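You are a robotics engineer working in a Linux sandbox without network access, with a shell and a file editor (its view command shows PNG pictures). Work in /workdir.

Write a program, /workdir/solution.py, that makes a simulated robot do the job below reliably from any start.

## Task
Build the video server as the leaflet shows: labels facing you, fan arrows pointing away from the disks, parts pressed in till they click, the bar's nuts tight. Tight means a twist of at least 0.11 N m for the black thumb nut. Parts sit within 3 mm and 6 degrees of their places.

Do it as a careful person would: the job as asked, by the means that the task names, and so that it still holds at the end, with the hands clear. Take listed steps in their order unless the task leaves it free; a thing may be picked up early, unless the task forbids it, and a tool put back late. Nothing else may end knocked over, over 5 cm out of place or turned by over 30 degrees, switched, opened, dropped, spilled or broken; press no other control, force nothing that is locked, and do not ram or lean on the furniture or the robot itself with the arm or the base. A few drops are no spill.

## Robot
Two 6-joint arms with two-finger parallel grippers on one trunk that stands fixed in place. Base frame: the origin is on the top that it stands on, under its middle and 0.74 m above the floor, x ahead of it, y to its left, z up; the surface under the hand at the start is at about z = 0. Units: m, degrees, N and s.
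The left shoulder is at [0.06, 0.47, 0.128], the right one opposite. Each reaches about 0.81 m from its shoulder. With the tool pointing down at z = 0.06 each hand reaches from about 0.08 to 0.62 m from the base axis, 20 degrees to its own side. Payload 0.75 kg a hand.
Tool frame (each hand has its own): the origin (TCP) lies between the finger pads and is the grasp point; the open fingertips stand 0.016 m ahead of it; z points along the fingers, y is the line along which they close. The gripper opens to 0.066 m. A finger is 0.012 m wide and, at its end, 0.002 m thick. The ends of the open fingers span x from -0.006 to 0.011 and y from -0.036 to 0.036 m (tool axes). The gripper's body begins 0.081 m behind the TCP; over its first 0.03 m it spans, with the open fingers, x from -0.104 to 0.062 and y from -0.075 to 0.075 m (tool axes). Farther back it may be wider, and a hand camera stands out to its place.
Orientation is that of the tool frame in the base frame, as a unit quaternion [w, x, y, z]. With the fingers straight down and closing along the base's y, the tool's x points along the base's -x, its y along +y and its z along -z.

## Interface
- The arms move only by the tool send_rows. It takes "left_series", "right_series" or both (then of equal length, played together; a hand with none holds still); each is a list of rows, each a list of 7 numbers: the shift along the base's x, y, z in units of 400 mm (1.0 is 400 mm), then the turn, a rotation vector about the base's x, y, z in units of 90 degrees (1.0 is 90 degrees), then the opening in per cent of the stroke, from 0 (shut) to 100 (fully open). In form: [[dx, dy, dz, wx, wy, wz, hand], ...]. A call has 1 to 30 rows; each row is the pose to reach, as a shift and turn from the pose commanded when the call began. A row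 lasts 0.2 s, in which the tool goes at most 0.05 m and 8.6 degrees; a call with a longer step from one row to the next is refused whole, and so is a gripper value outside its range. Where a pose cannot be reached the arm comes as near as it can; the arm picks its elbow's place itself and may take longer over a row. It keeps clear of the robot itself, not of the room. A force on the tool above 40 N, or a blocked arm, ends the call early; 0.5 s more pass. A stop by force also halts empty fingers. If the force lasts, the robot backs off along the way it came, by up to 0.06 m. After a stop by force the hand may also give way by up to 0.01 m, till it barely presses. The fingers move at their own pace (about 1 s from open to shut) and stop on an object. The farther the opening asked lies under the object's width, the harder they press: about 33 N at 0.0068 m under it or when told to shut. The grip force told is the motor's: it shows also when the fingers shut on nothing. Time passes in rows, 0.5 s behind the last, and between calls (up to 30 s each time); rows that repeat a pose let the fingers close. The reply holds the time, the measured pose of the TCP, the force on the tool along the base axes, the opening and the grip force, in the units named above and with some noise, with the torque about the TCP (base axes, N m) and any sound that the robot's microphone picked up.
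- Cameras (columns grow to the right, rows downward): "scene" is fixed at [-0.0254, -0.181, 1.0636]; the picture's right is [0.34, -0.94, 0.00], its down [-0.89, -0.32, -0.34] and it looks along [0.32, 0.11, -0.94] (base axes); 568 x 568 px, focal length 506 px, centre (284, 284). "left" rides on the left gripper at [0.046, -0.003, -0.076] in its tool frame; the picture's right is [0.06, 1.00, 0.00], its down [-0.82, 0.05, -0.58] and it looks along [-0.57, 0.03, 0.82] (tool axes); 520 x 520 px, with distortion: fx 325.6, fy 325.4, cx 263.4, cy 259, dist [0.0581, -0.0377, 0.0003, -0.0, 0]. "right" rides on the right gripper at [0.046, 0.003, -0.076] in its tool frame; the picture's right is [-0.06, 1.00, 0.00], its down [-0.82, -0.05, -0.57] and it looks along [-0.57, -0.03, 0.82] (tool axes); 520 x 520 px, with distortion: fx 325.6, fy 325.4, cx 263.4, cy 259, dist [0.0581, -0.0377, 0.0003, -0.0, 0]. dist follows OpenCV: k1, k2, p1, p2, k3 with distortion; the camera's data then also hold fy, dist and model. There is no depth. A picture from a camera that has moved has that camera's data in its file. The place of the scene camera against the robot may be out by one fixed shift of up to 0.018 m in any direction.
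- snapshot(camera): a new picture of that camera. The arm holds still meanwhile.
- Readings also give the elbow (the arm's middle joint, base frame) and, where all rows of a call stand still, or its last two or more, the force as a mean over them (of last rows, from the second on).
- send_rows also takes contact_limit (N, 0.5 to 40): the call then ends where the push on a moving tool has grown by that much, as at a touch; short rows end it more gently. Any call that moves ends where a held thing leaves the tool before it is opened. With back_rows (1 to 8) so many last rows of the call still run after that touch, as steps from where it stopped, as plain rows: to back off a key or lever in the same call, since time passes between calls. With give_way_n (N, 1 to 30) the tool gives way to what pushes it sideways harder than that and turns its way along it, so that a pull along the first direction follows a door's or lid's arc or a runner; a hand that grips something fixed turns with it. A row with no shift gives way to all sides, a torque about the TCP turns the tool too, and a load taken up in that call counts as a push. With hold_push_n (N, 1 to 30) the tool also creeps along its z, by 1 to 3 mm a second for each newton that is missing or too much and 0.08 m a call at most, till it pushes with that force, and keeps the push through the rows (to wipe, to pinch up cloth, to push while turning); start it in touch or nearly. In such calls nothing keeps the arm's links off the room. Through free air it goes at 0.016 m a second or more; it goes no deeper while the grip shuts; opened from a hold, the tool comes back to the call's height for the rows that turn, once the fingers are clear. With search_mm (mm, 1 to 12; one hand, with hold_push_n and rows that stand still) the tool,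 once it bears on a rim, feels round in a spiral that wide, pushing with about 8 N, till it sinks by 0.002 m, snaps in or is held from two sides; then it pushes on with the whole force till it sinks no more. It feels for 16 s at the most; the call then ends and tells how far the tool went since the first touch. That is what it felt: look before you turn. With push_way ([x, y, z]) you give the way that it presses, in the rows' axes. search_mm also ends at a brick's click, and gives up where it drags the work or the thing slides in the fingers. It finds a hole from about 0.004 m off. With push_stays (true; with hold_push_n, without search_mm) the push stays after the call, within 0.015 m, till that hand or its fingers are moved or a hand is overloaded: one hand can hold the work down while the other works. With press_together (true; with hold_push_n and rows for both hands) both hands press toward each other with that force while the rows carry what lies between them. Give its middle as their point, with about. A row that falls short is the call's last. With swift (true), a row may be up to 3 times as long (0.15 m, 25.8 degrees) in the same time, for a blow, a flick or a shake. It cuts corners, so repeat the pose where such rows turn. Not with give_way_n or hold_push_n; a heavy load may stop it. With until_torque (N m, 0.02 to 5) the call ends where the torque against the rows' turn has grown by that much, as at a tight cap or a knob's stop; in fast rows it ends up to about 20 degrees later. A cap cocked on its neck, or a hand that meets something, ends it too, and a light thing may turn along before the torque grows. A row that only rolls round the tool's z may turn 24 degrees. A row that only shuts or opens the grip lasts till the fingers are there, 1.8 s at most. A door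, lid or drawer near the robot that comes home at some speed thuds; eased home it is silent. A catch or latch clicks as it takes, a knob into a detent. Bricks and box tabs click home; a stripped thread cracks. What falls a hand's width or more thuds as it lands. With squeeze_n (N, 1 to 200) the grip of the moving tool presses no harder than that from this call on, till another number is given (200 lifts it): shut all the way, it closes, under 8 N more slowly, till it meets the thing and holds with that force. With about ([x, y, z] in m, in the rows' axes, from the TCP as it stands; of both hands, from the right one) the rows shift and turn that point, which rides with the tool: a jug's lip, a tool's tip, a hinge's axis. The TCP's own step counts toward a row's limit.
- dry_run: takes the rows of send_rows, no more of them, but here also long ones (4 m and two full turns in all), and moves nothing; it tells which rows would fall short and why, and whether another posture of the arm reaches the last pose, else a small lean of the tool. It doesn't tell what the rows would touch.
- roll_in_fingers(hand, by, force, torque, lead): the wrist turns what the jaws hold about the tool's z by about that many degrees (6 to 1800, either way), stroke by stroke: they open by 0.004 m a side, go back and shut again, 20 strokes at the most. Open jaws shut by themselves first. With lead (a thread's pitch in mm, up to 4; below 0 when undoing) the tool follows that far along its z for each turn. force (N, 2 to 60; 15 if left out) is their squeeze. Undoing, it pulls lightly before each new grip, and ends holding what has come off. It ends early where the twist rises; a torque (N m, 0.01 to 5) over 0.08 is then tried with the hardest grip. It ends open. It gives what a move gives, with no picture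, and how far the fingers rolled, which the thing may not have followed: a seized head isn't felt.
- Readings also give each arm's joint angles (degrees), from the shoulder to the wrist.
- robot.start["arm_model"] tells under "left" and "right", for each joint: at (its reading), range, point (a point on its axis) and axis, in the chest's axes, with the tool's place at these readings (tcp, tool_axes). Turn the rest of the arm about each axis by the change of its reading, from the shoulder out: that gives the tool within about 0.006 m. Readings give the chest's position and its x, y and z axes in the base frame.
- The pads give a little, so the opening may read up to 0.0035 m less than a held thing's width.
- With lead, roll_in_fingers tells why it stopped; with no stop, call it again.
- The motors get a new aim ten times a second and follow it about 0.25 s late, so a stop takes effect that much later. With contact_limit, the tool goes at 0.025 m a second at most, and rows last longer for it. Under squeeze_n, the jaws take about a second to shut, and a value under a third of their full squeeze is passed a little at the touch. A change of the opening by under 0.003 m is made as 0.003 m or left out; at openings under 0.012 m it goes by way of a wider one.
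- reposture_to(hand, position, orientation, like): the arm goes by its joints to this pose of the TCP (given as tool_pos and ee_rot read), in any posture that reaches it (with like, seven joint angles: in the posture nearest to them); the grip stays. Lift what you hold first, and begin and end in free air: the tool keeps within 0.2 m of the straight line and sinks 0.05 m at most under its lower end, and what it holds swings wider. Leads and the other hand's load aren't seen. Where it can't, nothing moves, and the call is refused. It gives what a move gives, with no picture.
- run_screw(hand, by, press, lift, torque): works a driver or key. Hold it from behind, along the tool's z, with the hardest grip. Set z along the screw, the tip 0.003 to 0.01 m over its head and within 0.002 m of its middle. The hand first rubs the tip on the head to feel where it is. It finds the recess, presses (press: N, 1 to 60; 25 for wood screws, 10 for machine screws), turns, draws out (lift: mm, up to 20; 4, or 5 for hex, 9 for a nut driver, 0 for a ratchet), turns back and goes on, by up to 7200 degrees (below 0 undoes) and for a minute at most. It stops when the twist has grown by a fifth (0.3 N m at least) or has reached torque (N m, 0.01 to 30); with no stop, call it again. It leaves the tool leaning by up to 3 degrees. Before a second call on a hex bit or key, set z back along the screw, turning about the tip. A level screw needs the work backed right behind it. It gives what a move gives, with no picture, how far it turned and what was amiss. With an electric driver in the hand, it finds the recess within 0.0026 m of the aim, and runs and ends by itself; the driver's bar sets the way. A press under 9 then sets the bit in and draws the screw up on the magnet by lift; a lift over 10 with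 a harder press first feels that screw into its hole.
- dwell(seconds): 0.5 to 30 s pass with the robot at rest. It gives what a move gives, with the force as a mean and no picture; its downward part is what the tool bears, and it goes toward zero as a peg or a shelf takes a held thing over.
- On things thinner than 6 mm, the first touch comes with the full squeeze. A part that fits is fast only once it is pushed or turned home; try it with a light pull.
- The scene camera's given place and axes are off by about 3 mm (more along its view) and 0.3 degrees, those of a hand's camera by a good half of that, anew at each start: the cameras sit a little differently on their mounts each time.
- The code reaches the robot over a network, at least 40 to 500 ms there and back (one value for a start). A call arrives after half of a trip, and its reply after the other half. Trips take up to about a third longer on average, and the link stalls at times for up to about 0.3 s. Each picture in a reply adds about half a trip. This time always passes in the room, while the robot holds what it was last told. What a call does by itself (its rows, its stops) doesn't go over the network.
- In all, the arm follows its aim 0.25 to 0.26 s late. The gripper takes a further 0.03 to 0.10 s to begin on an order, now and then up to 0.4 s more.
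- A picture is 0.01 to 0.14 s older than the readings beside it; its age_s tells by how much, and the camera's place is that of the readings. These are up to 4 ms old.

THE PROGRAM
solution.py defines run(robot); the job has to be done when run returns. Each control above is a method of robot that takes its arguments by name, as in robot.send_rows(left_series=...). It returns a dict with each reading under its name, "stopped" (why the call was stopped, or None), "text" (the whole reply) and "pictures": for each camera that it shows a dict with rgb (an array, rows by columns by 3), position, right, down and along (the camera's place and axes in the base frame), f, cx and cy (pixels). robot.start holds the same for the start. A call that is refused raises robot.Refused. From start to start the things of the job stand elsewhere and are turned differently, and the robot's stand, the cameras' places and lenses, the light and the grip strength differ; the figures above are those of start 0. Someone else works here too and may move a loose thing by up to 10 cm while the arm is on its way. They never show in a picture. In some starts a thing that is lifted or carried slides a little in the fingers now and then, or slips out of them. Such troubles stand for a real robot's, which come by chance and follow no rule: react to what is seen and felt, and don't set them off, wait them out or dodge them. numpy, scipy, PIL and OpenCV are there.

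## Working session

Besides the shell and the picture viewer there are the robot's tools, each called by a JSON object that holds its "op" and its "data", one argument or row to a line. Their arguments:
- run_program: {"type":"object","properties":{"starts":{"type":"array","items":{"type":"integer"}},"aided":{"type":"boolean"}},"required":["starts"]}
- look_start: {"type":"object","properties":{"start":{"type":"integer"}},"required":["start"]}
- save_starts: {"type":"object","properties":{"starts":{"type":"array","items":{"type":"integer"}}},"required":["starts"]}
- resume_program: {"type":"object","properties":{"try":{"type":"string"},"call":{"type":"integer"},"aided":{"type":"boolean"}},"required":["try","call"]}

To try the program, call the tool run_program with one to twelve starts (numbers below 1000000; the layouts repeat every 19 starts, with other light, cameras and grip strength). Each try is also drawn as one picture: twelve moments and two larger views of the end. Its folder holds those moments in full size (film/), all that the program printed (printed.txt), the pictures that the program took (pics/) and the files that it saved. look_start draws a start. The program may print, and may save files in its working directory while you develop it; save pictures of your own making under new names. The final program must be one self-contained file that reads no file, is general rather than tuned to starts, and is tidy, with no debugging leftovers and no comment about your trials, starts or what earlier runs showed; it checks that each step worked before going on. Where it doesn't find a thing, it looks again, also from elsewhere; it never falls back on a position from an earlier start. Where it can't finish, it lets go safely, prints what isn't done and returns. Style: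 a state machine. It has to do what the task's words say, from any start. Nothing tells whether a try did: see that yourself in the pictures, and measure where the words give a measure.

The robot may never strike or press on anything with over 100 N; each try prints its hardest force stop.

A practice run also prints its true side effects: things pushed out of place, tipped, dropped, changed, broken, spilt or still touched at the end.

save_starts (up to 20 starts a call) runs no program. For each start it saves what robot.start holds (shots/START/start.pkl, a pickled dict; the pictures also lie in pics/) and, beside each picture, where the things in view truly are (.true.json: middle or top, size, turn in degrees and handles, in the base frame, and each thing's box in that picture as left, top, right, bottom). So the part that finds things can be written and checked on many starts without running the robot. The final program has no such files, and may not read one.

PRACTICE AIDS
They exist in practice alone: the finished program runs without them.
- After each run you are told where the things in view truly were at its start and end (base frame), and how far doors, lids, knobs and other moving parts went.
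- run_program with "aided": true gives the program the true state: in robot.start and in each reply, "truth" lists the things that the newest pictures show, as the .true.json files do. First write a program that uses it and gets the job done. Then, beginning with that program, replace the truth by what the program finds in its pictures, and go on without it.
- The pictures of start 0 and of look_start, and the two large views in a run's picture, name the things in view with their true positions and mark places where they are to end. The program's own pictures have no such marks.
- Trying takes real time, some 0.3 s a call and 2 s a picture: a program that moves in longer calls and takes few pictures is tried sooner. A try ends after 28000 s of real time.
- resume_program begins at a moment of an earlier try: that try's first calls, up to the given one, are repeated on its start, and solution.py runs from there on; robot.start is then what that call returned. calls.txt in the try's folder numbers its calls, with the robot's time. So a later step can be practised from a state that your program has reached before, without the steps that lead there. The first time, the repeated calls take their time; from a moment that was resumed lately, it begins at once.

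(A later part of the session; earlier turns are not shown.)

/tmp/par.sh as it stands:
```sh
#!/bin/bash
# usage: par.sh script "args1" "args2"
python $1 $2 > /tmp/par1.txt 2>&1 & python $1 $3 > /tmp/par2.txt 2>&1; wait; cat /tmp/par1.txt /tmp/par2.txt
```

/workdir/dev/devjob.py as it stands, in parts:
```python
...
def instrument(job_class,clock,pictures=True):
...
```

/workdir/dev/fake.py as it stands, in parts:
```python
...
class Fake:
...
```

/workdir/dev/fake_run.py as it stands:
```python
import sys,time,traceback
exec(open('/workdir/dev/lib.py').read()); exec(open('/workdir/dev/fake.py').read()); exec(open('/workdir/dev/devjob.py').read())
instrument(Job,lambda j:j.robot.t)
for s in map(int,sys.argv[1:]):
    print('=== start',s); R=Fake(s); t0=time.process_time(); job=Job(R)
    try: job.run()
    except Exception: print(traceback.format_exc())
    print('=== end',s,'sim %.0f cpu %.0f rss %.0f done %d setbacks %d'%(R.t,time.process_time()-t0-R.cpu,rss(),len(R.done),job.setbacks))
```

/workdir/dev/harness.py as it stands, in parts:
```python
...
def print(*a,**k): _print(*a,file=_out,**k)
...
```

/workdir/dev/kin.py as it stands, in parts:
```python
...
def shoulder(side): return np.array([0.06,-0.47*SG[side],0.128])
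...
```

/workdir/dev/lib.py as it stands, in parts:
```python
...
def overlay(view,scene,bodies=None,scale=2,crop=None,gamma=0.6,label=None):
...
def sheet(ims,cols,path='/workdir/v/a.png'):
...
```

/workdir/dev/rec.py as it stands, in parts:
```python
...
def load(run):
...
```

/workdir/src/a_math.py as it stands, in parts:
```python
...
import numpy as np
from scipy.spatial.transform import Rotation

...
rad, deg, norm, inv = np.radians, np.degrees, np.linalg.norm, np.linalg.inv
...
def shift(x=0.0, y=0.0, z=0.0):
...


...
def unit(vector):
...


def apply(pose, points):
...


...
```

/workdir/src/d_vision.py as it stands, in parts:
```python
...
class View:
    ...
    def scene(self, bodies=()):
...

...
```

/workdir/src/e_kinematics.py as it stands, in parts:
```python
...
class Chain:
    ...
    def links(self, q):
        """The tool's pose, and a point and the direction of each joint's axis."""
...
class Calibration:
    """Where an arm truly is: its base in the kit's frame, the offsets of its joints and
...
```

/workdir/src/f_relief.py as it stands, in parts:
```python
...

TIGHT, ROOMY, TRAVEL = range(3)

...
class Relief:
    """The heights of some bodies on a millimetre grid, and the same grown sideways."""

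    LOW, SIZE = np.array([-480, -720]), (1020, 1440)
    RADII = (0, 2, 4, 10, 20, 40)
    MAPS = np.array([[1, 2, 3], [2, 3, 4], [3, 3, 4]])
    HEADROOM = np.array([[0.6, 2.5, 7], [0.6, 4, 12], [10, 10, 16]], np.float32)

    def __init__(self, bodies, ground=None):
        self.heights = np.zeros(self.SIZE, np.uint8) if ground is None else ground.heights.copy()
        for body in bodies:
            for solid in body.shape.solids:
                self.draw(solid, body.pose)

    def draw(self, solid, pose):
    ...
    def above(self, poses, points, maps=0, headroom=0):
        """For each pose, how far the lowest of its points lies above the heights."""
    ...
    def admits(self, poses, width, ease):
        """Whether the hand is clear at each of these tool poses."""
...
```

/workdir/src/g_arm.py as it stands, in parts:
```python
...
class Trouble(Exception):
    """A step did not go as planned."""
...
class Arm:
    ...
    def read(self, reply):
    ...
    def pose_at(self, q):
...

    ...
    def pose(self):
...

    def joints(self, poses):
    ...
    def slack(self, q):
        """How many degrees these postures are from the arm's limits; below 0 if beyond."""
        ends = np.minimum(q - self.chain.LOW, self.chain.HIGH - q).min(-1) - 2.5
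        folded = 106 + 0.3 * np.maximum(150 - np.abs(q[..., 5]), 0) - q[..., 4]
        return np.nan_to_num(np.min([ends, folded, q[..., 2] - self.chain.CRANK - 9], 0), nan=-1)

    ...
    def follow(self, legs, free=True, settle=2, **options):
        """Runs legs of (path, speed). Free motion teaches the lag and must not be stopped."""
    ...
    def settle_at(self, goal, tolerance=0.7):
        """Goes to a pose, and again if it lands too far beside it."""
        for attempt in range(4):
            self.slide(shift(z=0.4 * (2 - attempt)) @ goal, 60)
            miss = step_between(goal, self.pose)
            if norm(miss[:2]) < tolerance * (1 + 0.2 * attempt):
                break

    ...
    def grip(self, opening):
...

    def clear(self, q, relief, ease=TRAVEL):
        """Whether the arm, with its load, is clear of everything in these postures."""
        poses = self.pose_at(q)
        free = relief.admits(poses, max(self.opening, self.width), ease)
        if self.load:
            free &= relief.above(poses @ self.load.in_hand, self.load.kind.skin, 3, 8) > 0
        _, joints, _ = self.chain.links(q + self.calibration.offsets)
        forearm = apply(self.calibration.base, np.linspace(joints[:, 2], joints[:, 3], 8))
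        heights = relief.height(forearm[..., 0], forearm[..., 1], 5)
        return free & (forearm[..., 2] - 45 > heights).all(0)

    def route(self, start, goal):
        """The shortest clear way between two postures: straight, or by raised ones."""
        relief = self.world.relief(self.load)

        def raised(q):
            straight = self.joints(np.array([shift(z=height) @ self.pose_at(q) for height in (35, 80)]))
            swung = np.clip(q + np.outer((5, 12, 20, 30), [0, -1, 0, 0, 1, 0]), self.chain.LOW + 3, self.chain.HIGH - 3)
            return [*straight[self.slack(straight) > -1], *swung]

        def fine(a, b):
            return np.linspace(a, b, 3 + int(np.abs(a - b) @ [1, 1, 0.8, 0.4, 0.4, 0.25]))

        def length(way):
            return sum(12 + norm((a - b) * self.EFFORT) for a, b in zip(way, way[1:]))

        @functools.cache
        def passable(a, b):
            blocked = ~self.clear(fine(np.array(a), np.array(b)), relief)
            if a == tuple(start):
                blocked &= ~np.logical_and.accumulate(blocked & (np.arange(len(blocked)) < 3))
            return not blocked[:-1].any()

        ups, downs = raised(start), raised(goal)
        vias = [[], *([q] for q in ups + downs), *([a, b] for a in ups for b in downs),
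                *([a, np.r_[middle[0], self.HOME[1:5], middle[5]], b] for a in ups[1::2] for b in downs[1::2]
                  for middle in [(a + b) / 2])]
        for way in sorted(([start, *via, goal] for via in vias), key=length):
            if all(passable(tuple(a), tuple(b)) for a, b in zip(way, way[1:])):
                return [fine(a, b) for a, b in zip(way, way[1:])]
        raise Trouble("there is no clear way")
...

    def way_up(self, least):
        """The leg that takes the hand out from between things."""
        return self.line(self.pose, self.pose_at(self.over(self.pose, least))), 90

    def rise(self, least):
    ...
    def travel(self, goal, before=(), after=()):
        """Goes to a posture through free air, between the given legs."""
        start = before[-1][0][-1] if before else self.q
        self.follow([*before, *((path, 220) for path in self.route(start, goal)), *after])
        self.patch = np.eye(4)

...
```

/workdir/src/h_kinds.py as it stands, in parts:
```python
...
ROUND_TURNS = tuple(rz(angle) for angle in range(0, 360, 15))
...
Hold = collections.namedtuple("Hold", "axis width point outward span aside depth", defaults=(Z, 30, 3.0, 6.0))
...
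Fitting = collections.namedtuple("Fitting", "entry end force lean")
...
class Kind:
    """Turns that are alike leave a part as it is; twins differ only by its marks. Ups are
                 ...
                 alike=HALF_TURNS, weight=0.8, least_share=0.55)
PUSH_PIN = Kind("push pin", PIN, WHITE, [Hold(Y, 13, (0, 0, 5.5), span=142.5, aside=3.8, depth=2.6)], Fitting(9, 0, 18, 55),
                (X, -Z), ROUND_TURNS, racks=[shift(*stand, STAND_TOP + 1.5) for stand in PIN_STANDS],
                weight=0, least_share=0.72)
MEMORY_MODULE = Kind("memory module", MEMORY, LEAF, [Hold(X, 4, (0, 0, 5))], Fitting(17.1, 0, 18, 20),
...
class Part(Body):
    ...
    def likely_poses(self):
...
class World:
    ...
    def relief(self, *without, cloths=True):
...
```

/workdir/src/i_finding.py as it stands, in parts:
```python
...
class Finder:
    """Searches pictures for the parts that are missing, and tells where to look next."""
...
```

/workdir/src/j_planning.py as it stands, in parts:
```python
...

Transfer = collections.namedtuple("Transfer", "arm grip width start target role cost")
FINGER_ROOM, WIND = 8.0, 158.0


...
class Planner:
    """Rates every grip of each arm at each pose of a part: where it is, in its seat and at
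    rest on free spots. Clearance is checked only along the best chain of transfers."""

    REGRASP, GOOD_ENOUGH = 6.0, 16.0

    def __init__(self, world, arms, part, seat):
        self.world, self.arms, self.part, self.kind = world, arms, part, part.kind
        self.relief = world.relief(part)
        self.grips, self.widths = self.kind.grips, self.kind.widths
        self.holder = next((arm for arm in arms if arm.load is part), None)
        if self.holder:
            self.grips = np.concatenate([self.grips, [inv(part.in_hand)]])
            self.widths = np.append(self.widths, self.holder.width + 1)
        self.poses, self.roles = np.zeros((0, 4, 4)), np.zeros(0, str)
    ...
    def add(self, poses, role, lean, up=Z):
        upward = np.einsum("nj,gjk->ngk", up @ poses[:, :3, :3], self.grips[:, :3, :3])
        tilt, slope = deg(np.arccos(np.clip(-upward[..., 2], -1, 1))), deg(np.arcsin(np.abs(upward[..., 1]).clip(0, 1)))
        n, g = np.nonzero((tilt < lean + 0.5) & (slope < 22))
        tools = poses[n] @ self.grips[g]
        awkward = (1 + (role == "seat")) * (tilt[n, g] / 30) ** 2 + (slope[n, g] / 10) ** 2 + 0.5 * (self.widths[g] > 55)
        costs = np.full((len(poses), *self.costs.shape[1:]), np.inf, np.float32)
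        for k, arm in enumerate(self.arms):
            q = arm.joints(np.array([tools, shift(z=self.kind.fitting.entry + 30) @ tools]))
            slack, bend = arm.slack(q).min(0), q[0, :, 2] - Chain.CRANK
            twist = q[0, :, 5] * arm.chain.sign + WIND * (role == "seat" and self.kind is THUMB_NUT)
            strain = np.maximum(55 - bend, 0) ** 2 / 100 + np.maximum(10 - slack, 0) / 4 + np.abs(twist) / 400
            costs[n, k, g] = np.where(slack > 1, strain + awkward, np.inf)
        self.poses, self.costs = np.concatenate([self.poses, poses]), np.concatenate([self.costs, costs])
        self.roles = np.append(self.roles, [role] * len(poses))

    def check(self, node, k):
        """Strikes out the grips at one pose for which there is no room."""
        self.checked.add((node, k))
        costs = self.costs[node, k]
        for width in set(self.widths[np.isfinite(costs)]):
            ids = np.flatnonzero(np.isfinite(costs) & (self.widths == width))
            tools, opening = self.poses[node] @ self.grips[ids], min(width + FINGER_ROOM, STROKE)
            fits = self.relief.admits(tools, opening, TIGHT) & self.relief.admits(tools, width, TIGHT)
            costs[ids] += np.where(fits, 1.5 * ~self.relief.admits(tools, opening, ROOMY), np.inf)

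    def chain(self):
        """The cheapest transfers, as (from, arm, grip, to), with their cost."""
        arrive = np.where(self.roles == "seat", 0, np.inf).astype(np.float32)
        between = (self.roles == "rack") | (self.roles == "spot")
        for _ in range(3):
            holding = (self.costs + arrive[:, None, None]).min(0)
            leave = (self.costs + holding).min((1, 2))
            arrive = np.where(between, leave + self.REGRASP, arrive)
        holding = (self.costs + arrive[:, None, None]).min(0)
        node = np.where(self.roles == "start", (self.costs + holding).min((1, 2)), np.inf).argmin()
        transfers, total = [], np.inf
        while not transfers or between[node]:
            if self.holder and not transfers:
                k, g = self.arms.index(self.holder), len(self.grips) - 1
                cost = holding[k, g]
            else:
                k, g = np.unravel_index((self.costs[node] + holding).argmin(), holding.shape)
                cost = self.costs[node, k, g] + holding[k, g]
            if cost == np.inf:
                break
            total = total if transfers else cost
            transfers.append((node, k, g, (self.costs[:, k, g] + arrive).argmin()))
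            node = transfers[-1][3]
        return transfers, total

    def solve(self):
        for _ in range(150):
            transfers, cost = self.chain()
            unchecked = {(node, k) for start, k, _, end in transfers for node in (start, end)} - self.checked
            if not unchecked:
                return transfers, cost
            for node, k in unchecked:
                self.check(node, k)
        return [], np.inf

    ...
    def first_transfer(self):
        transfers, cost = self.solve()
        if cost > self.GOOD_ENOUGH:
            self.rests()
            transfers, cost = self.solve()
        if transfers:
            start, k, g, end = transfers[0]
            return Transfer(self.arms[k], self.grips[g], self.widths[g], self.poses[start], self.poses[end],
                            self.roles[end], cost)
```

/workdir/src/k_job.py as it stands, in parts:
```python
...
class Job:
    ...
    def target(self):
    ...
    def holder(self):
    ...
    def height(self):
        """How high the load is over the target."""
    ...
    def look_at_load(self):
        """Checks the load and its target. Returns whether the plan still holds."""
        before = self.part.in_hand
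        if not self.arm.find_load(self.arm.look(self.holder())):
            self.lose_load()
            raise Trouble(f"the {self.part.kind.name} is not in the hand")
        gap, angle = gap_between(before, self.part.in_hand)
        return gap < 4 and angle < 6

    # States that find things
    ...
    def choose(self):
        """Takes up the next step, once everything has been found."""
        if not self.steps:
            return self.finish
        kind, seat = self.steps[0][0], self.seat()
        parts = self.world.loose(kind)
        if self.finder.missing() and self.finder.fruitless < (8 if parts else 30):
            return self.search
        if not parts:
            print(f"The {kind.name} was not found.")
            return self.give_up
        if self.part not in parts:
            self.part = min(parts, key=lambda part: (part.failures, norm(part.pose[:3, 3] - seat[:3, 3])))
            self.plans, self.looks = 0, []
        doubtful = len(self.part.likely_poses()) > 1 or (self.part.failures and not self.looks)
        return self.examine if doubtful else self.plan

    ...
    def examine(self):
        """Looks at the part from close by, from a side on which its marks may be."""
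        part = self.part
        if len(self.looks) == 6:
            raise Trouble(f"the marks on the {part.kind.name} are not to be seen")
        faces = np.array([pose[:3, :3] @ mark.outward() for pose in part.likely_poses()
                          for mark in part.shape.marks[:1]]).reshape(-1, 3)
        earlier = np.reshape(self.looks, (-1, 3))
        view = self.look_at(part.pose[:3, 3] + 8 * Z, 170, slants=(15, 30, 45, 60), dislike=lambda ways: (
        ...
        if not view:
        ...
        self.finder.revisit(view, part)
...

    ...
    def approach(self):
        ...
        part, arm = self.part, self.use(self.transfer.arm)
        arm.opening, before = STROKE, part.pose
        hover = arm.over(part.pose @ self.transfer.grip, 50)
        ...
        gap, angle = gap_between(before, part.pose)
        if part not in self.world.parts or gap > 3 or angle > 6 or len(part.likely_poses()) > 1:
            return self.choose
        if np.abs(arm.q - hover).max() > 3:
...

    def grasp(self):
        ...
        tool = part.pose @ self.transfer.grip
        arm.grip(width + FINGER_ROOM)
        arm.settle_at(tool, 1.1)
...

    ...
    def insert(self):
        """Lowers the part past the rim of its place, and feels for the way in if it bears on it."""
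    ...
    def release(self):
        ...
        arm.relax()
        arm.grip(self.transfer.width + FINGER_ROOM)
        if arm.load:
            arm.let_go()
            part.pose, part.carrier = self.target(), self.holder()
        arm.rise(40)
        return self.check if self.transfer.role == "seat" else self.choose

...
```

```bash
cd /workdir; tail -n 22 /tmp/f1.txt | cut -c1-170; cat > /tmp/fs.sh <<'E'
#!/bin/bash
# summary of fake runs
cd /workdir; python -W error::RuntimeWarning dev/fake_run.py $1 > /tmp/f1.txt 2>&1 & python -W error::RuntimeWarning dev/fake_run.py $2 > /tmp/f2.txt 2>&1; wait
cat /tmp/f1.txt /tmp/f2.txt | grep -a "=== end\|Trouble\|Error\|File \|in something\|joint limit\|NOT\|not found\|moved" | cut -c1-170 | uniq -c
E
chmod +x /tmp/fs.sh; /tmp/fs.sh 1 2
```

```text
   0  530.3 cpu  0.0 l plan     thumb nut left w20 ->seat [-84.  84. 105.] cost 0.1 tilt 0/0 q [[36, -7, 140, 0, 46, 22], [64, 20, 83, -1, 76, 155]]
   0  533.4 cpu  0.2 l approach thumb nut [-86. 347.  14.] up [-0.  0.  1.] share 1.00 ev [0.]
   0  537.0 cpu  0.0 l grasp    width 19.3 miss [-0.2  0.4  0.5  0.1  0.  -0. ]
   0  542.9 cpu  0.3 l carry    share 1.00 in hand [-0.3 -0.   0.5  0.   0.   0. ] ev [0.]
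   FAKE: nut on stud, off [-0.2 -0.2]
   0  545.5 cpu  0.0 l insert   height 3.0 miss [-0.3  0.   0.   0.   0.1  0. ] clicked False F [0, 0, 0]
   0  618.0 cpu  1.8 l screw    
   0  621.1 cpu  0.0 l release  
The thumb nut is in.
   0  622.2 cpu  0.2 l check    
   0  622.2 cpu  0.0 l plan     thumb nut left w20 ->seat [ 84.  84. 105.] cost 0.7 tilt 0/6 q [[23, 31, 84, 0, 64, -7], [48, 36, 58, 0, 80, 153]]
   0  625.9 cpu  0.2 l approach thumb nut [160.  304.   14.1] up [0. 0. 1.] share 1.00 ev [0.]
   0  629.5 cpu  0.0 l grasp    width 19.3 miss [ 0.5  0.1  1.7 -0.  -0.2 -0. ]
   0  636.2 cpu  0.3 l carry    share 0.99 in hand [ 0.4  0.   1.7  0.   0.1 -0. ] ev [0.]
   FAKE: nut on stud, off [ 0.4 -0.6]
   0  638.8 cpu  0.0 l insert   height 4.4 miss [ 0.2 -0.4 -0.  -0.1 -0.1 -0. ] clicked False F [0, 0, 0]
   0  711.3 cpu  1.9 l screw    
   0  714.3 cpu  0.0 l release  
The thumb nut is in.
   0  715.4 cpu  0.2 l check    
   0  718.8 cpu  0.0 l finish   
=== end 1 sim 719 cpu 19 rss 279 done 16 setbacks 0
      1   File "/workdir/dev/fake_run.py", line 6, in <module>
      1   File "/workdir/src/k_job.py", line 29, in run
      1   File "<string>", line 9, in g
      1   File "/workdir/src/k_job.py", line 207, in carry
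      1   File "/workdir/src/g_arm.py", line 321, in way_up
      1   File "/workdir/src/g_arm.py", line 316, in over
      1   File "/workdir/src/g_arm.py", line 271, in clear
      1   File "/workdir/src/f_relief.py", line 94, in admits
      1   File "/workdir/src/f_relief.py", line 86, in above
      1   File "/workdir/src/f_relief.py", line 75, in height
      1 === end 1 sim 149 cpu 11 rss 271 done 2 setbacks 0
      1   File "/workdir/dev/fake_run.py", line 6, in <module>
      1   File "/workdir/src/k_job.py", line 29, in run
      1   File "<string>", line 9, in g
      1   File "/workdir/src/k_job.py", line 206, in carry
      1   File "/workdir/src/g_arm.py", line 316, in over
      1   File "/workdir/src/g_arm.py", line 271, in clear
      1   File "/workdir/src/f_relief.py", line 94, in admits
      1   File "/workdir/src/f_relief.py", line 86, in above
      1   File "/workdir/src/f_relief.py", line 75, in height
      1 === end 2 sim 237 cpu 10 rss 282 done 5 setbacks 0
```

```bash
cd /workdir; sed -i 's/self.chain.CRANK - 9\], 0), nan=-1)/self.chain.CRANK - 9], 0), nan=-99)/' src/g_arm.py; time /tmp/fs.sh "0 1 2 3 4 5 6 7 8 9" "10 11 12 13 14 15 16 17 18"
```

```text
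      1 === end 0 sim 851 cpu 22 rss 363 done 16 setbacks 0
      1 === end 1 sim 719 cpu 18 rss 363 done 16 setbacks 0
      1 === end 2 sim 779 cpu 21 rss 363 done 16 setbacks 0
      1 Trouble in grasp: the fingers did not get round the push pin
      8 Trouble in carry: there is no clear way
      4 Trouble in plan: the power module keeps needing a new plan
      1 === end 3 sim 405 cpu 17 rss 363 done 6 setbacks 13
      1 === end 4 sim 723 cpu 18 rss 363 done 16 setbacks 0
      1 The push pin was not found.
      1 === end 5 sim 296 cpu 16 rss 363 done 2 setbacks 0
      1 === end 6 sim 722 cpu 20 rss 370 done 16 setbacks 0
     13 Trouble in approach: there is no clear way
      1 === end 7 sim 417 cpu 19 rss 370 done 6 setbacks 13
      1 === end 8 sim 812 cpu 21 rss 370 done 16 setbacks 0
      8 Trouble in carry: there is no clear way
      5 Trouble in plan: the power module keeps needing a new plan
      1 === end 9 sim 404 cpu 16 rss 370 done 6 setbacks 13
      1 === end 10 sim 795 cpu 20 rss 290 done 16 setbacks 0
     12 Trouble in carry: there is no clear way
      1 Trouble in plan: the power module keeps needing a new plan
      1 === end 11 sim 342 cpu 18 rss 290 done 6 setbacks 13
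     13 Trouble in plan: no grip takes the push pin to its seat
      1 === end 12 sim 192 cpu 11 rss 297 done 2 setbacks 13
      1 Trouble in grasp: the fingers did not get round the push pin
      1 === end 13 sim 713 cpu 19 rss 297 done 16 setbacks 1
      1 === end 14 sim 725 cpu 18 rss 297 done 16 setbacks 0
      1 === end 15 sim 767 cpu 19 rss 297 done 16 setbacks 0
      1 === end 16 sim 700 cpu 18 rss 371 done 16 setbacks 0
     13 Trouble in plan: no grip takes the push pin to its seat
      1 === end 17 sim 186 cpu 13 rss 371 done 2 setbacks 13
     13 Trouble in plan: no grip takes the push pin to its seat
      1 === end 18 sim 196 cpu 10 rss 371 done 2 setbacks 13
real	4m56.656s
user	8m38.778s
sys	0m2.158s
```

```bash
cd /workdir; cat /tmp/f1.txt /tmp/f2.txt > /tmp/f.txt; python - <<'E'
import re
t=open('/tmp/f.txt').read().split('=== start ')[1:]
for b in t:
    s=int(b.split()[0]); L=b.split('\n')
    if s in (3,7,9,11,12,17,18,13):
        print('##',s)
        ks=[i for i,l in enumerate(L) if l.startswith('Trouble')]
        for k in ks[:2 if s==3 else 1]:
            for l in L[k-3:k+1]: print(l[:190])
        if s in(12,17,18): print([l[:60] for l in L if l.startswith('      push pin')])
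    if s==5: print('\n'.join(l[:120] for l in L if 'push pin' in l)[:1500])
E
```

```text
## 3
   0   96.5 cpu  0.1 l plan     push pin right w13 ->rack [ 135. -340.   19.] cost 12.6 tilt 45/45 q [[75, 48, 70, 52, 51, -89], [6, 45, 73, 34, 95, 45]]
   0  107.2 cpu  0.2 r approach push pin [-240.2  119.3    6.5] up [ 1. -0.  0.] share 1.00 ev [0.]
   0  110.0 cpu  0.0 r grasp    width 21.0 miss [ 0.4  0.4  3.5  0.3 -0.  -0. ]
Trouble in grasp: the fingers did not get round the push pin
   0  364.8 cpu  0.3 l approach power module [-239.7  140.4   46. ] up [-0.  1. -0.] share 1.00 ev [   0. -220. -129. -363.]
   0  368.4 cpu  0.0 l grasp    width 25.5 miss [ 0.3 -0.   1.  -0.  -0.   0. ]
   0  368.4 cpu  0.1 l carry    share 1.00 in hand [-0.9  0.   0.5  0.  -0.1  0. ] ev [   0. -220. -129. -363.]
Trouble in carry: there is no clear way
   0   49.0 cpu  9.8 l survey   missing {'push pin': 1}
      push pin [134.  -58.   14.6] up [ 1. -0. -0.] share 0.83 ev [0.]
   0   54.9 cpu  0.3 r search   missing {'push pin': 1} at [ 256. -540.]
   0   57.6 cpu  0.3 r search   missing {'push pin': 1} at [ -16. -530.]
   0   62.9 cpu  0.3 l search   missing {'push pin': 1} at [-64. 460.]
   0   69.0 cpu  0.4 r search   missing {'push pin': 1} at [-194.  -88.]
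   0   75.9 cpu  0.3 l search   missing {'push pin': 1} at [294. 444.]
   0   82.0 cpu  0.4 r search   missing {'push pin': 1} at [-224. -282.]
   0   87.7 cpu  0.3 l search   missing {'push pin': 1} at [-96. 298.]
   0   90.4 cpu  0.3 l search   missing {'push pin': 1} at [-194.   56.]
   0  114.1 cpu  0.2 r plan     push pin right w13 ->spot [ 160. -440.    7.] cost 19.2 tilt 8/8 q [[51, 43, 64, 5, 69, 
   0  120.8 cpu  0.2 r approach push pin [134.  -58.   14.5] up [ 1. -0.  0.] share 1.00 ev [0.]
   FAKE: push pin put down, moves 0.0 mm 0.1 deg
   0  136.5 cpu  0.1 r plan     push pin right w13 ->rack [ 135. -340.   19.] cost 12.6 tilt 38/53 q [[13, 45, 71, -2, 1
   0  139.0 cpu  0.2 r approach push pin [ 160.  -440.2    6.5] up [ 1. -0.  0.] share 1.00 ev [0.]
   FAKE: push pin let go in rack off 0.6 mm 0.1 deg 
   0  155.9 cpu  0.0 r plan     push pin right w13 ->seat [ -64. -126.   30.] cost 1.6 tilt 0/0 q [[26, 17, 107, 1, 58, 
   0  160.2 cpu  0.2 r approach push pin [ 135.3 -340.3   19.2] up [-0. -0.  1.] share 0.82 ev [0.]
   FAKE: push pin let go in seat 
## 7
   0  259.8 cpu  0.0 r check    
   0  259.8 cpu  0.2 r plan     power module right w46 ->spot [  20. -440.   46.] cost 30.7 tilt 45/45 q [[8, 60, 44, 45, 82, -97], [13, 31, 92, -3, 105, -1]]
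   0  263.9 cpu  0.3 r approach power module [ 284. -267.   13.] up [ 1. -0. -0.] share 1.00 ev [ 122.  -46.    0. -153.]
Trouble in approach: there is no clear way
## 9
   0  363.9 cpu  0.3 l approach power module [-199.9  220.1   45.9] up [0. 1. 0.] share 1.00 ev [   0. -372. -151. -542.]
   0  367.3 cpu  0.0 l grasp    width 25.5 miss [ 0.1 -0.4  1.3 -0.1 -0.  -0. ]
   0  367.3 cpu  0.1 l carry    share 1.00 in hand [-1.2  0.   0.5  0.  -0.1  0. ] ev [   0. -372. -151. -542.]
Trouble in carry: there is no clear way
## 11
   0  295.3 cpu  0.2 r approach power module [-208. -293.   13.] up [1. 0. 0.] share 1.00 ev [   0. -126.  -46. -189.]
   0  298.9 cpu  0.0 r grasp    width 45.4 miss [ 0.   0.1  0.6 -0.  -0.   0. ]
   0  298.9 cpu  0.1 r carry    share 1.00 in hand [-0.4  0.   0.5  0.  -0.1  0. ] ev [   0. -126.  -46. -189.]
Trouble in carry: there is no clear way
## 12
The push pin is in.
   0  141.5 cpu  0.0 r check    
   0  141.5 cpu  0.0 r plan     
Trouble in plan: no grip takes the push pin to its seat
['      push pin [ 161.  -276.5   14.5] up [ 1. -0. -0.] share', '      push pin [ 146.9 -329.2   14.5] up [1. 0. 0.] share 0.']
## 13
   0  133.3 cpu  0.2 r plan     push pin right w13 ->spot [-240. -180.    7.] cost 14.6 tilt 7/8 q [[47, 36, 73, 2, 66, -26], [90, 1, 131, 4, 42, -35]]
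   0  136.0 cpu  0.2 r approach push pin [132.  -92.   14.5] up [1. 0. 0.] share 0.99 ev [0.]
   0  138.8 cpu  0.0 r grasp    width 21.0 miss [ 0.8  0.3  3.4  0.2 -0.2 -0. ]
Trouble in grasp: the fingers did not get round the push pin
## 17
The push pin is in.
   0  134.9 cpu  0.0 r check    
   0  134.9 cpu  0.2 r plan     
Trouble in plan: no grip takes the push pin to its seat
['      push pin [ 117.  -468.9    6.6] up [ 1. -0.  0.] share', '      push pin [ 127.  -272.9   14.5] up [ 1. -0.  0.] share']
## 18
The heat sink is in.
   0   72.9 cpu  0.2 r check    
   0   72.9 cpu  0.0 r plan     
Trouble in plan: no grip takes the push pin to its seat
['      push pin [ 174.1 -409.9    6.5] up [1. 0. 0.] share 0.', '      push pin [ -66.1 -395.1    6.4] up [ 1. -0.  0.] share']
```

```bash
cd /workdir; cat > /tmp/dbg2.py <<'E'
import sys,time,traceback
exec(open('/workdir/dev/lib.py').read()); exec(open('/workdir/dev/fake.py').read())
def setup(s,upto):
    R=Fake(s); job=Job(R); w=R.world; job.world.parts=[copy.copy(p) for p in w.parts]; job.world.unsurveyed=[]; job.world.leaflet.pose=w.leaflet.pose; job.world.stand.pose=w.stand.pose
    for a in job.arms: a.calibration=Calibration(a.chain,w.stand.pose,a.mount)
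    return R,job
for s,pt in ((12,(161,-276)),(12,(147,-329)),(17,(117,-469)),(17,(127,-273)),(18,(174,-410)),(18,(-66,-395))):
    R,job=setup(s,1); part=min(job.world.parts,key=lambda p:norm(p.pose[:2,3]-pt))
    P=Planner(job.world,job.arms,part,STEPS[1][1]); st=P.roles=='start'
    n0=np.isfinite(P.costs[st]).sum(); T=P.first_transfer(); st=P.roles=='start'
    print(s,part.pose[:3,3],part.pose[:3,2],n0,np.isfinite(P.costs[st]).sum(),len(P.checked),T and (T.role,T.cost))
E
python /tmp/dbg2.py
```

```text
12 [ 161.01 -276.54   14.55] [-0.19 -0.98  0.  ] 190 32 134 (np.str_('spot'), np.float32(12.978668))
12 [ 146.93 -329.29   14.55] [-0.8   0.61  0.  ] 192 0 12 None
17 [ 117.   -469.      6.55] [0.78 0.63 0.  ] 160 130 13 (np.str_('seat'), np.float32(8.189945))
17 [ 127.01 -272.93   14.55] [ 0.77  0.64 -0.  ] 110 0 12 None
18 [ 174.   -410.      6.55] [ 0.24  0.97 -0.  ] 204 60 21 (np.str_('seat'), np.float32(9.622042))
18 [ -66.   -395.      6.55] [-0.52  0.86  0.  ] 190 0 12 None
```

```bash
cd /workdir; cat > /tmp/dbg3.py <<'E'
import sys,time,traceback
exec(open('/workdir/dev/lib.py').read()); exec(open('/workdir/dev/fake.py').read())
route=Arm.route
class Stop(Exception): pass
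def r2(self,a,b):
    try: return route(self,a,b)
    except Trouble:
        rel=self.world.relief(self.load)
        for n,q in (('from',a),('to',b)):
            P=self.pose_at(q); print(n,q.round(),P[:3,3].round(),P[:3,2],'slack',self.slack(q))
            for h in (0,10,20,40,80):
                qq=self.joints(shift(z=h)@P)[None]
                if np.isfinite(qq).all():
                    PP=self.pose_at(qq); print('   ',h,self.clear(qq,rel),[rel.admits(PP,max(self.opening,self.width),e)[0] for e in range(3)],self.load and rel.above(PP@self.load.in_hand,self.load.kind.skin,3,8),self.slack(qq))
        raise Stop
Arm.route=r2
for s in map(int,sys.argv[1:]):
    R=Fake(s,log=lambda *a:0); job=Job(R); job.steps=job.steps[6:]; print('##',s)
    for p in R.world.parts:
        for i,(k,seat) in enumerate(STEPS[:6]):
            if p.kind is k and i not in R.done: R.done.add(i); p.pose=seat; break
    try: job.run()
    except Stop: pass
E
/tmp/par.sh /tmp/dbg3.py "3 7" "9 11" | grep -v "is in"
```

```text
## 3
Trouble in examine: the marks on the case fan are not to be seen
Trouble in examine: the marks on the case fan are not to be seen
Trouble in examine: the marks on the case fan are not to be seen
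Trouble in examine: the marks on the case fan are not to be seen
Trouble in examine: the marks on the case fan are not to be seen
Trouble in examine: the marks on the case fan are not to be seen
Trouble in examine: the marks on the case fan are not to be seen
Trouble in examine: the marks on the case fan are not to be seen
Trouble in examine: the marks on the case fan are not to be seen
Trouble in examine: the marks on the case fan are not to be seen
Trouble in examine: the marks on the case fan are not to be seen
Trouble in examine: the marks on the case fan are not to be seen
Trouble in examine: the marks on the case fan are not to be seen
Not done: the case fan.
Not done: the red disk.
Not done: the yellow disk.
Not done: the green disk.
Not done: the blue disk.
Not done: the disk clamp bar.
Not done: the thumb nut.
Not done: the thumb nut.
## 7
from [  17.   56.   33.   13.   89. -119.] [ 283. -282.   75.] [ 0.02  0.25 -0.97] slack 11.931884265021054
    0 [ True] [np.True_, np.True_, np.True_] None [11.93]
    10 [ True] [np.True_, np.True_, np.True_] None [10.18]
    20 [ True] [np.True_, np.True_, np.True_] None [6.95]
    40 [ True] [np.True_, np.True_, np.True_] None [-6.21]
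to [  8.  60.  19.  45.  99. -79.] [ 285. -280.  156.] [-0.07  0.7  -0.71] slack -1.4424252626171779
    0 [False] [np.True_, np.False_, np.False_] None [-1.44]
## 9
## 11
from [113.   6. 137. -21.  79. -18.] [-222. -283.   43.] [ 0.57 -0.43 -0.71] slack 38.99945572659763
    0 [ True] [np.True_, np.True_, np.True_] [11.95] [39.]
    10 [ True] [np.True_, np.True_, np.True_] [21.95] [39.46]
    20 [ True] [np.True_, np.True_, np.True_] [31.95] [40.]
    40 [ True] [np.True_, np.True_, np.True_] [51.95] [36.46]
    80 [ True] [np.True_, np.True_, np.True_] [91.95] [28.18]
to [87. 44. 63.  3. 27. -5.] [-200.  230.   75.] [ 0.    0.71 -0.71] slack 14.8767525555957
    0 [ True] [np.True_, np.True_, np.True_] [4.] [14.88]
    10 [ True] [np.True_, np.True_, np.True_] [14.] [16.28]
    20 [ True] [np.True_, np.True_, np.True_] [24.] [17.73]
    40 [ True] [np.True_, np.True_, np.True_] [44.] [20.75]
    80 [ True] [np.True_, np.True_, np.True_] [84.] [26.78]
```

```bash
cd /workdir; cat > /tmp/dbg4.py <<'E'
import sys,time,traceback
exec(open('/workdir/dev/lib.py').read()); exec(open('/workdir/dev/fake.py').read()); exec(open('/workdir/dev/devjob.py').read())
instrument(Job,lambda j:j.robot.t)
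class Stop(Exception): pass
rv=Finder.revisit; ims=[]
def r2(self,view,part):
    rv(self,view,part)
    if part.kind is CASE_FAN and len(part.likely_poses())>1:
        ims.append(overlay(view,view.scene(),[part],scale=1)); print(unit(part.pose[:3,3]-view.pose[:3,3]),[ (P[:3,2].round(1)) for P in part.likely_poses()])
        if len(ims)==6: sheet(ims,3); raise Stop
Finder.revisit=r2
for s in map(int,sys.argv[1:]):
    R=Fake(s,log=lambda *a:0); job=Job(R); job.steps=job.steps[7:]; print('##',s)
    print([(p.pose[:3,3].round(),p.pose[:3,2].round(1)) for p in R.world.parts if p.kind is CASE_FAN])
    try: job.run()
    except Stop: pass
E
python /tmp/dbg4.py 3 | grep -v "^      " | cut -c1-200 | tail -n 32
```

```text
## 3
[(array([ 285., -280.,   13.]), array([0.2, 1. , 0. ])), (array([  35., -205.,   38.]), array([0., 0., 1.]))]
   0   51.6 cpu 10.7 l survey   missing {}
   0   51.6 cpu  0.1 l plan     case fan right w60 ->seat [42. -6. 46.] cost 2.5 tilt 15/15 q [[38, 15, 107, 16, 51, -61], [54, 43, 59, 10, 68, -38]]
   0   58.5 cpu  0.5 r approach case fan [  35. -205.   38.] up [-0.  0.  1.] share 1.00 ev [153.  22.  22. -33. -28. -72. -25. -25.]
   0   62.1 cpu  0.0 r grasp    width 59.4 miss [-0.4  0.  -0.  -0.   0.1  0. ]
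   0   66.4 cpu  0.4 r carry    share 1.00 in hand [ 0.  -0.  -0.   0.1 -0.  -0. ] ev [203.  44.  44. -10. -36. -72. -25. -25.]
   0   70.4 cpu  0.0 r insert   height 1.2 miss [-0.3  0.  -0.   0.  -0.1  0. ] clicked False F [0, 0, 0]
   0   72.6 cpu  0.0 r press    height 1.2 miss [-0.3  0.1 -0.   0.  -0.   0. ] clicked True F [0, 0, 0]
   0   75.8 cpu  0.0 r release  
The case fan is in.
   0   75.8 cpu  0.0 r check    
[-0.32  0.78 -0.54] [array([0.2, 1. , 0. ]), array([ 1. , -0.2, -0. ])]
   0   81.3 cpu  0.4 r examine  case fan [ 285.  -280.    12.6] up [-0. -1.  0.] share 0.79 ev [ 99.  99.  69.  11.   0. -80. -29.   0.]
[-0.17  0.17 -0.97] [array([ 0.2,  1. , -0. ]), array([ 1. , -0.2,  0. ])]
   0   84.4 cpu  0.3 r examine  case fan [ 285.  -279.9   12.5] up [ 0. -1. -0.] share 1.00 ev [126. 126.  96.  38.   0. -80. -29.   0.]
[ 0.17 -0.18 -0.97] [array([0.2, 1. , 0. ]), array([ 1. , -0.2,  0. ])]
   0   87.5 cpu  0.3 r examine  case fan [ 285.  -280.    12.5] up [ 0. -1.  0.] share 1.00 ev [153. 153. 123.  65.   0. -80. -29.   0.]
[ 0.49 -0.49 -0.72] [array([ 0.2,  1. , -0. ]), array([ 1. , -0.2,  0. ])]
   0   90.2 cpu  0.3 r examine  case fan [ 285.  -280.1   12.5] up [ 0. -1. -0.] share 1.00 ev [ 179.  179.  148.   64.    0. -106.  -29.    0.]
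[ 0.45  0.19 -0.87] [array([ 0.2,  1. , -0. ]), array([ 1. , -0.2,  0. ])]
   0   94.3 cpu  0.3 r examine  case fan [ 285.  -280.    12.6] up [ 0. -1. -0.] share 1.00 ev [ 205.  205.  175.   91.    0. -106.  -29.    0.]
[ 0.26  0.64 -0.72] [array([0.2, 1. , 0. ]), array([ 1. , -0.2,  0. ])]
   0   97.6 cpu  0.3 r examine  case fan [ 285.  -280.    12.6] up [ 0. -1.  0.] share 1.00 ev [ 230.  230.  171.  116.    0. -106.  -58.    0.]
```

```bash
cd /workdir; python - <<'E'
import re
s=open('src/f_relief.py').read()
s=s.replace("TIGHT, ROOMY, TRAVEL = range(3)","BARE, TIGHT, ROOMY, NEAR, TRAVEL = range(5)")
s=s.replace('''    MAPS = np.array([[1, 2, 3], [2, 3, 4], [3, 3, 4]])
    HEADROOM = np.array([[0.6, 2.5, 7], [0.6, 4, 12], [10, 10, 16]], np.float32)''','''    MAPS = np.array([[0, 1, 2], [1, 2, 3], [2, 3, 4], [2, 2, 3], [3, 3, 4]])
    HEADROOM = np.array([[0.3, 1.5, 5], [0.6, 2.5, 7], [0.6, 4, 12], [7, 7, 9], [10, 10, 16]], np.float32)''')
open('src/f_relief.py','w').write(s)

s=open('src/a_math.py').read()
s=s.replace("from scipy.spatial","from scipy.sparse.csgraph import dijkstra\nfrom scipy.spatial")
open('src/a_math.py','w').write(s)

s=open('src/g_arm.py').read()
a=s.index("    def clear(self, q, relief"); b=s.index("    def way_up(")
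s=s[:a]+'''    def clear(self, q, relief, ease=TRAVEL):
        """Whether the arm, with its load, is clear of everything in these postures."""
        poses = self.pose_at(q)
        free = relief.admits(poses, max(self.opening, self.width), ease)
        if self.load:
            free &= relief.above(poses @ self.load.in_hand, self.load.kind.skin,
                                 relief.MAPS[ease, 0], 0.8 * relief.HEADROOM[ease, 0]) > 0
        _, joints, _ = self.chain.links(q + self.calibration.offsets)
        forearm = apply(self.calibration.base, np.linspace(joints[:, 2], joints[:, 3], 8))
        heights = relief.height(forearm[..., 0], forearm[..., 1], 5)
        return free & (forearm[..., 2] - 45 > heights).all(0)

    def raised(self, q):
        """Postures above this one: straight up, and swung up at the shoulder."""
        straight = self.joints(np.array([shift(z=height) @ self.pose_at(q) for height in (35, 80)]))
        swung = np.clip(q + np.outer((5, 12, 20, 30), [0, -1, 0, 0, 1, 0]), self.chain.LOW + 3, self.chain.HIGH - 3)
        return [*straight[self.slack(straight) > -1], *swung]

    def route(self, start, goal):
        """The quickest legs between two postures, by way of others. Less room means less speed."""
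        relief = self.world.relief(self.load)
        others = (start + goal) / 2 + np.random.default_rng(0).normal(size=(120, 6)) * [25, 25, 25, 20, 25, 20]
        others = others[self.slack(others) > 0]
        nodes = np.array([start, goal, *self.raised(start), *self.raised(goal), *others[self.clear(others, relief)][:30]])
        costs, legs = 12 + norm((nodes[:, None] - nodes) * self.EFFORT, axis=2), {}
        while len(legs) < 200:
            totals, before = dijkstra(costs, indices=0, return_predecessors=True)
            if totals[1] == np.inf:
                break
            hops = [(before[1], 1)]
            while hops[0][0]:
                hops.insert(0, (before[hops[0][0]], hops[0][0]))
            if all(hop in legs for hop in hops):
                return [legs[hop] for hop in hops]
            a, b = next(hop for hop in hops if hop not in legs)
            path = np.linspace(nodes[a], nodes[b], 3 + int(np.abs(nodes[a] - nodes[b]) @ [1, 1, 0.8, 0.4, 0.4, 0.25]))
            costs[a, b], cost = np.inf, costs[a, b]
            for ease, speed, toll in ((TRAVEL, 220, 1), (NEAR, 90, 6), (TIGHT, 45, 20), (None, 0, np.inf)):
                if not ease or self.clear(path[2 * (a == 0):len(path) - (b == 1)], relief, ease).all():
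                    costs[a, b], legs[a, b] = toll * cost, (path, speed)
                    break
        raise Trouble("there is no clear way")

    def over(self, pose, least):
        """The lowest posture straight above a pose from which the arm can travel."""
        q = self.joints(np.array([shift(z=height) @ pose for height in np.arange(least, 160, 8)]))
        q = q[np.logical_and.accumulate(self.slack(q) > -2)]
        if not len(q):
            raise Trouble("there is no room above")
        relief = self.world.relief(self.load)
        return q[(self.clear(q, relief).astype(int) + self.clear(q, relief, NEAR)).argmax()]

'''+s[b:]
s=s.replace("self.follow([*before, *((path, 220) for path in self.route(start, goal)), *after])","self.follow([*before, *self.route(start, goal), *after])")
s=s.replace("            costs[a, b], cost = np.inf, costs[a, b]\n","")
s=s.replace("costs[a, b], legs[a, b] = toll * cost, (path, speed)","costs[a, b], legs[a, b] = toll * costs[a, b], (path, speed)")
s=s.replace("            if norm(miss[:2]) < tolerance * (1 + 0.2 * attempt):","            if norm(miss[:3] * [1, 1, 0.6]) < tolerance * (1 + 0.2 * attempt):")
open('src/g_arm.py','w').write(s)

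s=open('src/j_planning.py').read()
s=s.replace('''"arm grip width start target role cost")
FINGER_ROOM, WIND = 8.0, 158.0
''','''"arm grip width start target role openings cost")
WIND = 158.0
''')
s=s.replace('''    REGRASP, GOOD_ENOUGH = 6.0, 16.0
''','''    REGRASP, GOOD_ENOUGH = 6.0, 16.0
    FITS = ((8.0, ROOMY, 0.0), (8.0, TIGHT, 1.5), (4.5, TIGHT, 5.0), (4.5, BARE, 14.0))
''')
a=s.index("    def check(self, node, k)"); b=s.index("    def chain(self)")
s=s[:a]+'''    def room(self, tools, width):
        """How wide the fingers can open at these poses of the hand, and what the lack of room costs."""
        openings, costs = np.full(len(tools), width + 4.5), np.full(len(tools), np.inf)
        for room, ease, cost in self.FITS:
            ids = np.flatnonzero(costs == np.inf)
            for opening in (min(width + room, STROKE), width):
                ids = ids[self.relief.admits(tools[ids], opening, ease)]
            openings[ids], costs[ids] = width + room, cost
        return openings, costs

    def check(self, node, k):
        """Adds the cost of tight places to the grips at one pose."""
        self.checked.add((node, k))
        costs = self.costs[node, k]
        for width in set(self.widths[np.isfinite(costs)]):
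            ids = np.flatnonzero(np.isfinite(costs) & (self.widths == width))
            costs[ids] += self.room(self.poses[node] @ self.grips[ids], width)[1]

'''+s[b:]
a=s.index("    def chain(self)"); b=s.index("    def solve(self)")
s=s[:a]+'''    def chain(self):
        """The cheapest transfers, as (from, arm, grip, to), with their cost. A part whose
        marks have not been made out has to be put down on the way."""
        arrive = np.where(self.roles == "seat", 0, np.inf).astype(np.float32)
        between = (self.roles == "rack") | (self.roles == "spot")
        for _ in range(3):
            holding = (self.costs + arrive[:, None, None]).min(0)
            arrive = np.where(between, (self.costs + holding).min((1, 2)) + self.REGRASP, arrive)
        onward = np.where(between | (len(self.part.likely_poses()) == 1), arrive, np.inf)
        leave, transfers, total = np.where(self.roles[:, None, None] == "start", self.costs, np.inf), [], np.inf
        if self.holder:
            leave[:] = np.inf
            leave[0, self.arms.index(self.holder), -1] = 0
        while not transfers or between[transfers[-1][3]]:
            costs = leave + (self.costs + onward[:, None, None]).min(0)
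            node, k, g = np.unravel_index(costs.argmin(), costs.shape)
            if costs[node, k, g] == np.inf:
                break
            total = total if transfers else costs[node, k, g]
            transfers.append((node, k, g, (self.costs[:, k, g] + onward).argmin()))
            leave[:], onward = np.inf, arrive
            leave[transfers[-1][3]] = self.costs[transfers[-1][3]]
        return transfers, total

'''+s[b:]
s=s.replace('''            return Transfer(self.arms[k], self.grips[g], self.widths[g], self.poses[start], self.poses[end],
                            self.roles[end], cost)''','''            grip, width, poses = self.grips[g], self.widths[g], self.poses[[start, end]]
            return Transfer(self.arms[k], grip, width, *poses, self.roles[end], self.room(poses @ grip, width)[0], cost)
''')
open('src/j_planning.py','w').write(s)

s=open('src/h_kinds.py').read()
s=s.replace('''PUSH_PIN = Kind("push pin", PIN, WHITE, [Hold(Y, 13, (0, 0, 5.5), span=142.5, aside=3.8, depth=2.6)], Fitting(9, 0, 18, 55),
                (X, -Z), ROUND_TURNS,''','''PUSH_PIN = Kind("push pin", PIN, WHITE,
                [Hold(Y, 13, (0, 0, 5.5), span=142.5, aside=3.8, depth=2.6), Hold(Z, 21, (0, 0, 0), X, 15, 3.8, 4)],
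                Fitting(9, 0, 18, 55), (X, -Z), ROUND_TURNS,''')
s=s.replace(''' racks=[shift(*stand, STAND_TOP + 1.5) for stand in PIN_STANDS],
                weight=0, least_share=0.72)''','''
                racks=[shift(*stand, STAND_TOP + 1.5) for stand in PIN_STANDS], weight=0, least_share=0.72)''')
open('src/h_kinds.py','w').write(s)

s=open('src/k_job.py').read()
s=s.replace("arm.grip(width + FINGER_ROOM)","arm.grip(self.transfer.openings[0])").replace("arm.grip(self.transfer.width + FINGER_ROOM)","arm.grip(self.transfer.openings[1])")
s=s.replace('''        doubtful = len(self.part.likely_poses()) > 1 or (self.part.failures and not self.looks)
''','''        doubtful = len(self.part.likely_poses()) > 1 or (self.part.failures and not self.looks)
''')
s=s.replace("        return self.examine if doubtful else self.plan","        return self.examine if doubtful and len(self.looks) < 3 else self.plan")
s=s.replace('''        if len(self.looks) == 6:
            raise Trouble(f"the marks on the {part.kind.name} are not to be seen")
''','')
s=s.replace('''        if part not in self.world.parts or gap > 3 or angle > 6 or len(part.likely_poses()) > 1:
''','''        if part not in self.world.parts or gap > 3 or angle > 6 or len(part.likely_poses()) != doubts:
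''').replace("arm.opening, before = STROKE, part.pose","arm.opening, before, doubts = STROKE, part.pose, len(part.likely_poses())")
s=s.replace('''        return gap < 4 and angle < 6
''','''        return gap < 4 and angle < 6 and (self.transfer.role != "seat" or len(self.part.likely_poses()) == 1)
''')
s=s.replace('''            part.pose, part.carrier = self.target(), self.holder()
        arm.rise(40)''','''            part.pose, part.carrier, self.looks = self.target(), self.holder(), []
        arm.rise(40)''')
open('src/k_job.py','w').write(s)
E
sed -i 's/def lowest_dummy//' src/k_job.py; python /tmp/dbg2.py; time /tmp/fs.sh "3 7 12 17" "9 11 18 13"
```

```text
12 [ 161.01 -276.54   14.55] [-0.19 -0.98  0.  ] 287 169 166 (np.str_('spot'), np.float32(12.880145))
12 [ 146.93 -329.29   14.55] [-0.8   0.61  0.  ] 297 92 147 (np.str_('spot'), np.float32(12.842188))
17 [ 117.   -469.      6.55] [0.78 0.63 0.  ] 290 256 13 (np.str_('seat'), np.float32(8.189945))
17 [ 127.01 -272.93   14.55] [ 0.77  0.64 -0.  ] 244 151 143 (np.str_('spot'), np.float32(13.18584))
18 [ 174.   -410.      6.55] [ 0.24  0.97 -0.  ] 311 187 21 (np.str_('seat'), np.float32(9.622042))
18 [ -66.   -395.      6.55] [-0.52  0.86  0.  ] 260 22 91 (np.str_('spot'), np.float32(27.008137))
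      1 === end 3 sim 783 cpu 24 rss 362 done 16 setbacks 0
      1 === end 7 sim 800 cpu 24 rss 362 done 16 setbacks 0
      1 === end 12 sim 725 cpu 21 rss 362 done 16 setbacks 0
     13 Trouble in plan: no grip takes the push pin to its seat
      1 === end 17 sim 187 cpu 19 rss 362 done 2 setbacks 13
      1    FAKE: hand in something by 1.4 at [ 82.  86. 117.]
      1 === end 9 sim 850 cpu 25 rss 371 done 16 setbacks 0
      1 === end 11 sim 797 cpu 27 rss 383 done 16 setbacks 0
      1 === end 18 sim 745 cpu 21 rss 383 done 16 setbacks 0
      1 === end 13 sim 717 cpu 21 rss 383 done 16 setbacks 0
real	2m33.449s
user	4m42.757s
sys	0m1.845s
```

```bash
cd /workdir; python - <<'E'
s=open('src/j_planning.py').read()
s=s.replace("REGRASP, GOOD_ENOUGH = 6.0, 16.0","REGRASP, GOOD_ENOUGH, UNCHECKED = 6.0, 16.0, 1.0")
s=s.replace("np.where(slack > 1, strain + awkward, np.inf)","np.where(slack > 1, strain + awkward + self.UNCHECKED, np.inf)")
s=s.replace("self.grips[ids], width)[1]\n","self.grips[ids], width)[1] - self.UNCHECKED\n")
s=s.replace("for _ in range(150):","for _ in range(400):")
open('src/j_planning.py','w').write(s)
E
time python /tmp/dbg2.py; time /tmp/fs.sh "17" "5"; grep "plan  " /tmp/f1.txt | cut -c1-170 | head -8; python - <<'E'
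exec(open('/workdir/dev/lib.py').read()); exec(open('/workdir/dev/fake.py').read())
print([p.pose[:3,3] for p in Fake(5).world.parts if p.kind is PUSH_PIN])
E
```

```text
12 [ 161.01 -276.54   14.55] [-0.19 -0.98  0.  ] 287 169 24 (np.str_('spot'), np.float32(14.230361))
12 [ 146.93 -329.29   14.55] [-0.8   0.61  0.  ] 297 92 66 (np.str_('spot'), np.float32(14.396427))
17 [ 117.   -469.      6.55] [0.78 0.63 0.  ] 290 256 13 (np.str_('seat'), np.float32(8.189945))
17 [ 127.01 -272.93   14.55] [ 0.77  0.64 -0.  ] 244 151 22 (np.str_('spot'), np.float32(14.369079))
18 [ 174.   -410.      6.55] [ 0.24  0.97 -0.  ] 311 187 19 (np.str_('seat'), np.float32(9.622042))
18 [ -66.   -395.      6.55] [-0.52  0.86  0.  ] 260 22 90 (np.str_('spot'), np.float32(28.173279))
      1 === end 17 sim 748 cpu 22 rss 364 done 16 setbacks 0
      1 The push pin was not found.
      1 === end 5 sim 295 cpu 17 rss 283 done 2 setbacks 0
   0   49.0 cpu  0.1 l plan     heat sink right w40 ->seat [-64. -90.  35.] cost 0.2 tilt 0/0 q [[38, 27, 88, -2, 65, -51], [66, 22, 93, -2, 64, -22]]
   0   71.9 cpu  0.2 r plan     push pin right w21 ->spot [ 100. -300.   15.] cost 20.3 tilt 0/0 q [[31, 21, 101, -2, 58, -98], [29, 15, 110, -2, 55, 1]]
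   0   89.9 cpu  0.1 r plan     push pin right w13 ->rack [ 135. -340.   19.] cost 14.1 tilt 45/45 q [[7, 26, 107, 42, 73, -135], [3, 9, 135, 79, 36, 55]]
   0  117.5 cpu  0.0 r plan     push pin right w13 ->seat [ -64. -126.   30.] cost 1.6 tilt 0/0 q [[22, 16, 106, -2, 58, -7], [65, 17, 102, -2, 61, -24]]
   0  142.3 cpu  0.3 r plan     push pin right w13 ->spot [ 100. -300.   15.] cost 16.1 tilt 0/0 q [[4, 11, 118, -2, 51, -34], [31, 15, 110, -2, 55, -73]]
   0  160.3 cpu  0.0 r plan     push pin right w13 ->seat [-64. -54.  30.] cost 9.9 tilt 53/38 q [[50, 36, 93, -41, 90, 141], [81, 45, 62, -31, 97, -50]]
   0  193.3 cpu  0.0 r plan     memory module right w4 ->seat [-16. -90.  33.] cost 0.2 tilt 0/0 q [[41, -1, 130, -2, 51, -48], [61, 26, 88, -2, 66, -28]]
   0  213.9 cpu  0.0 r plan     memory module right w4 ->seat [ 12. -90.  33.] cost 0.4 tilt 0/0 q [[46, -7, 137, -2, 49, 138], [58, 28, 84, -2, 68, -31]]
[array([134.  , -58.  ,  14.55]), array([ 128.59, -341.85,   14.55])]
real	0m1.608s
user	0m1.456s
sys	0m0.110s

real	0m36.676s
user	0m59.364s
sys	0m0.962s
```

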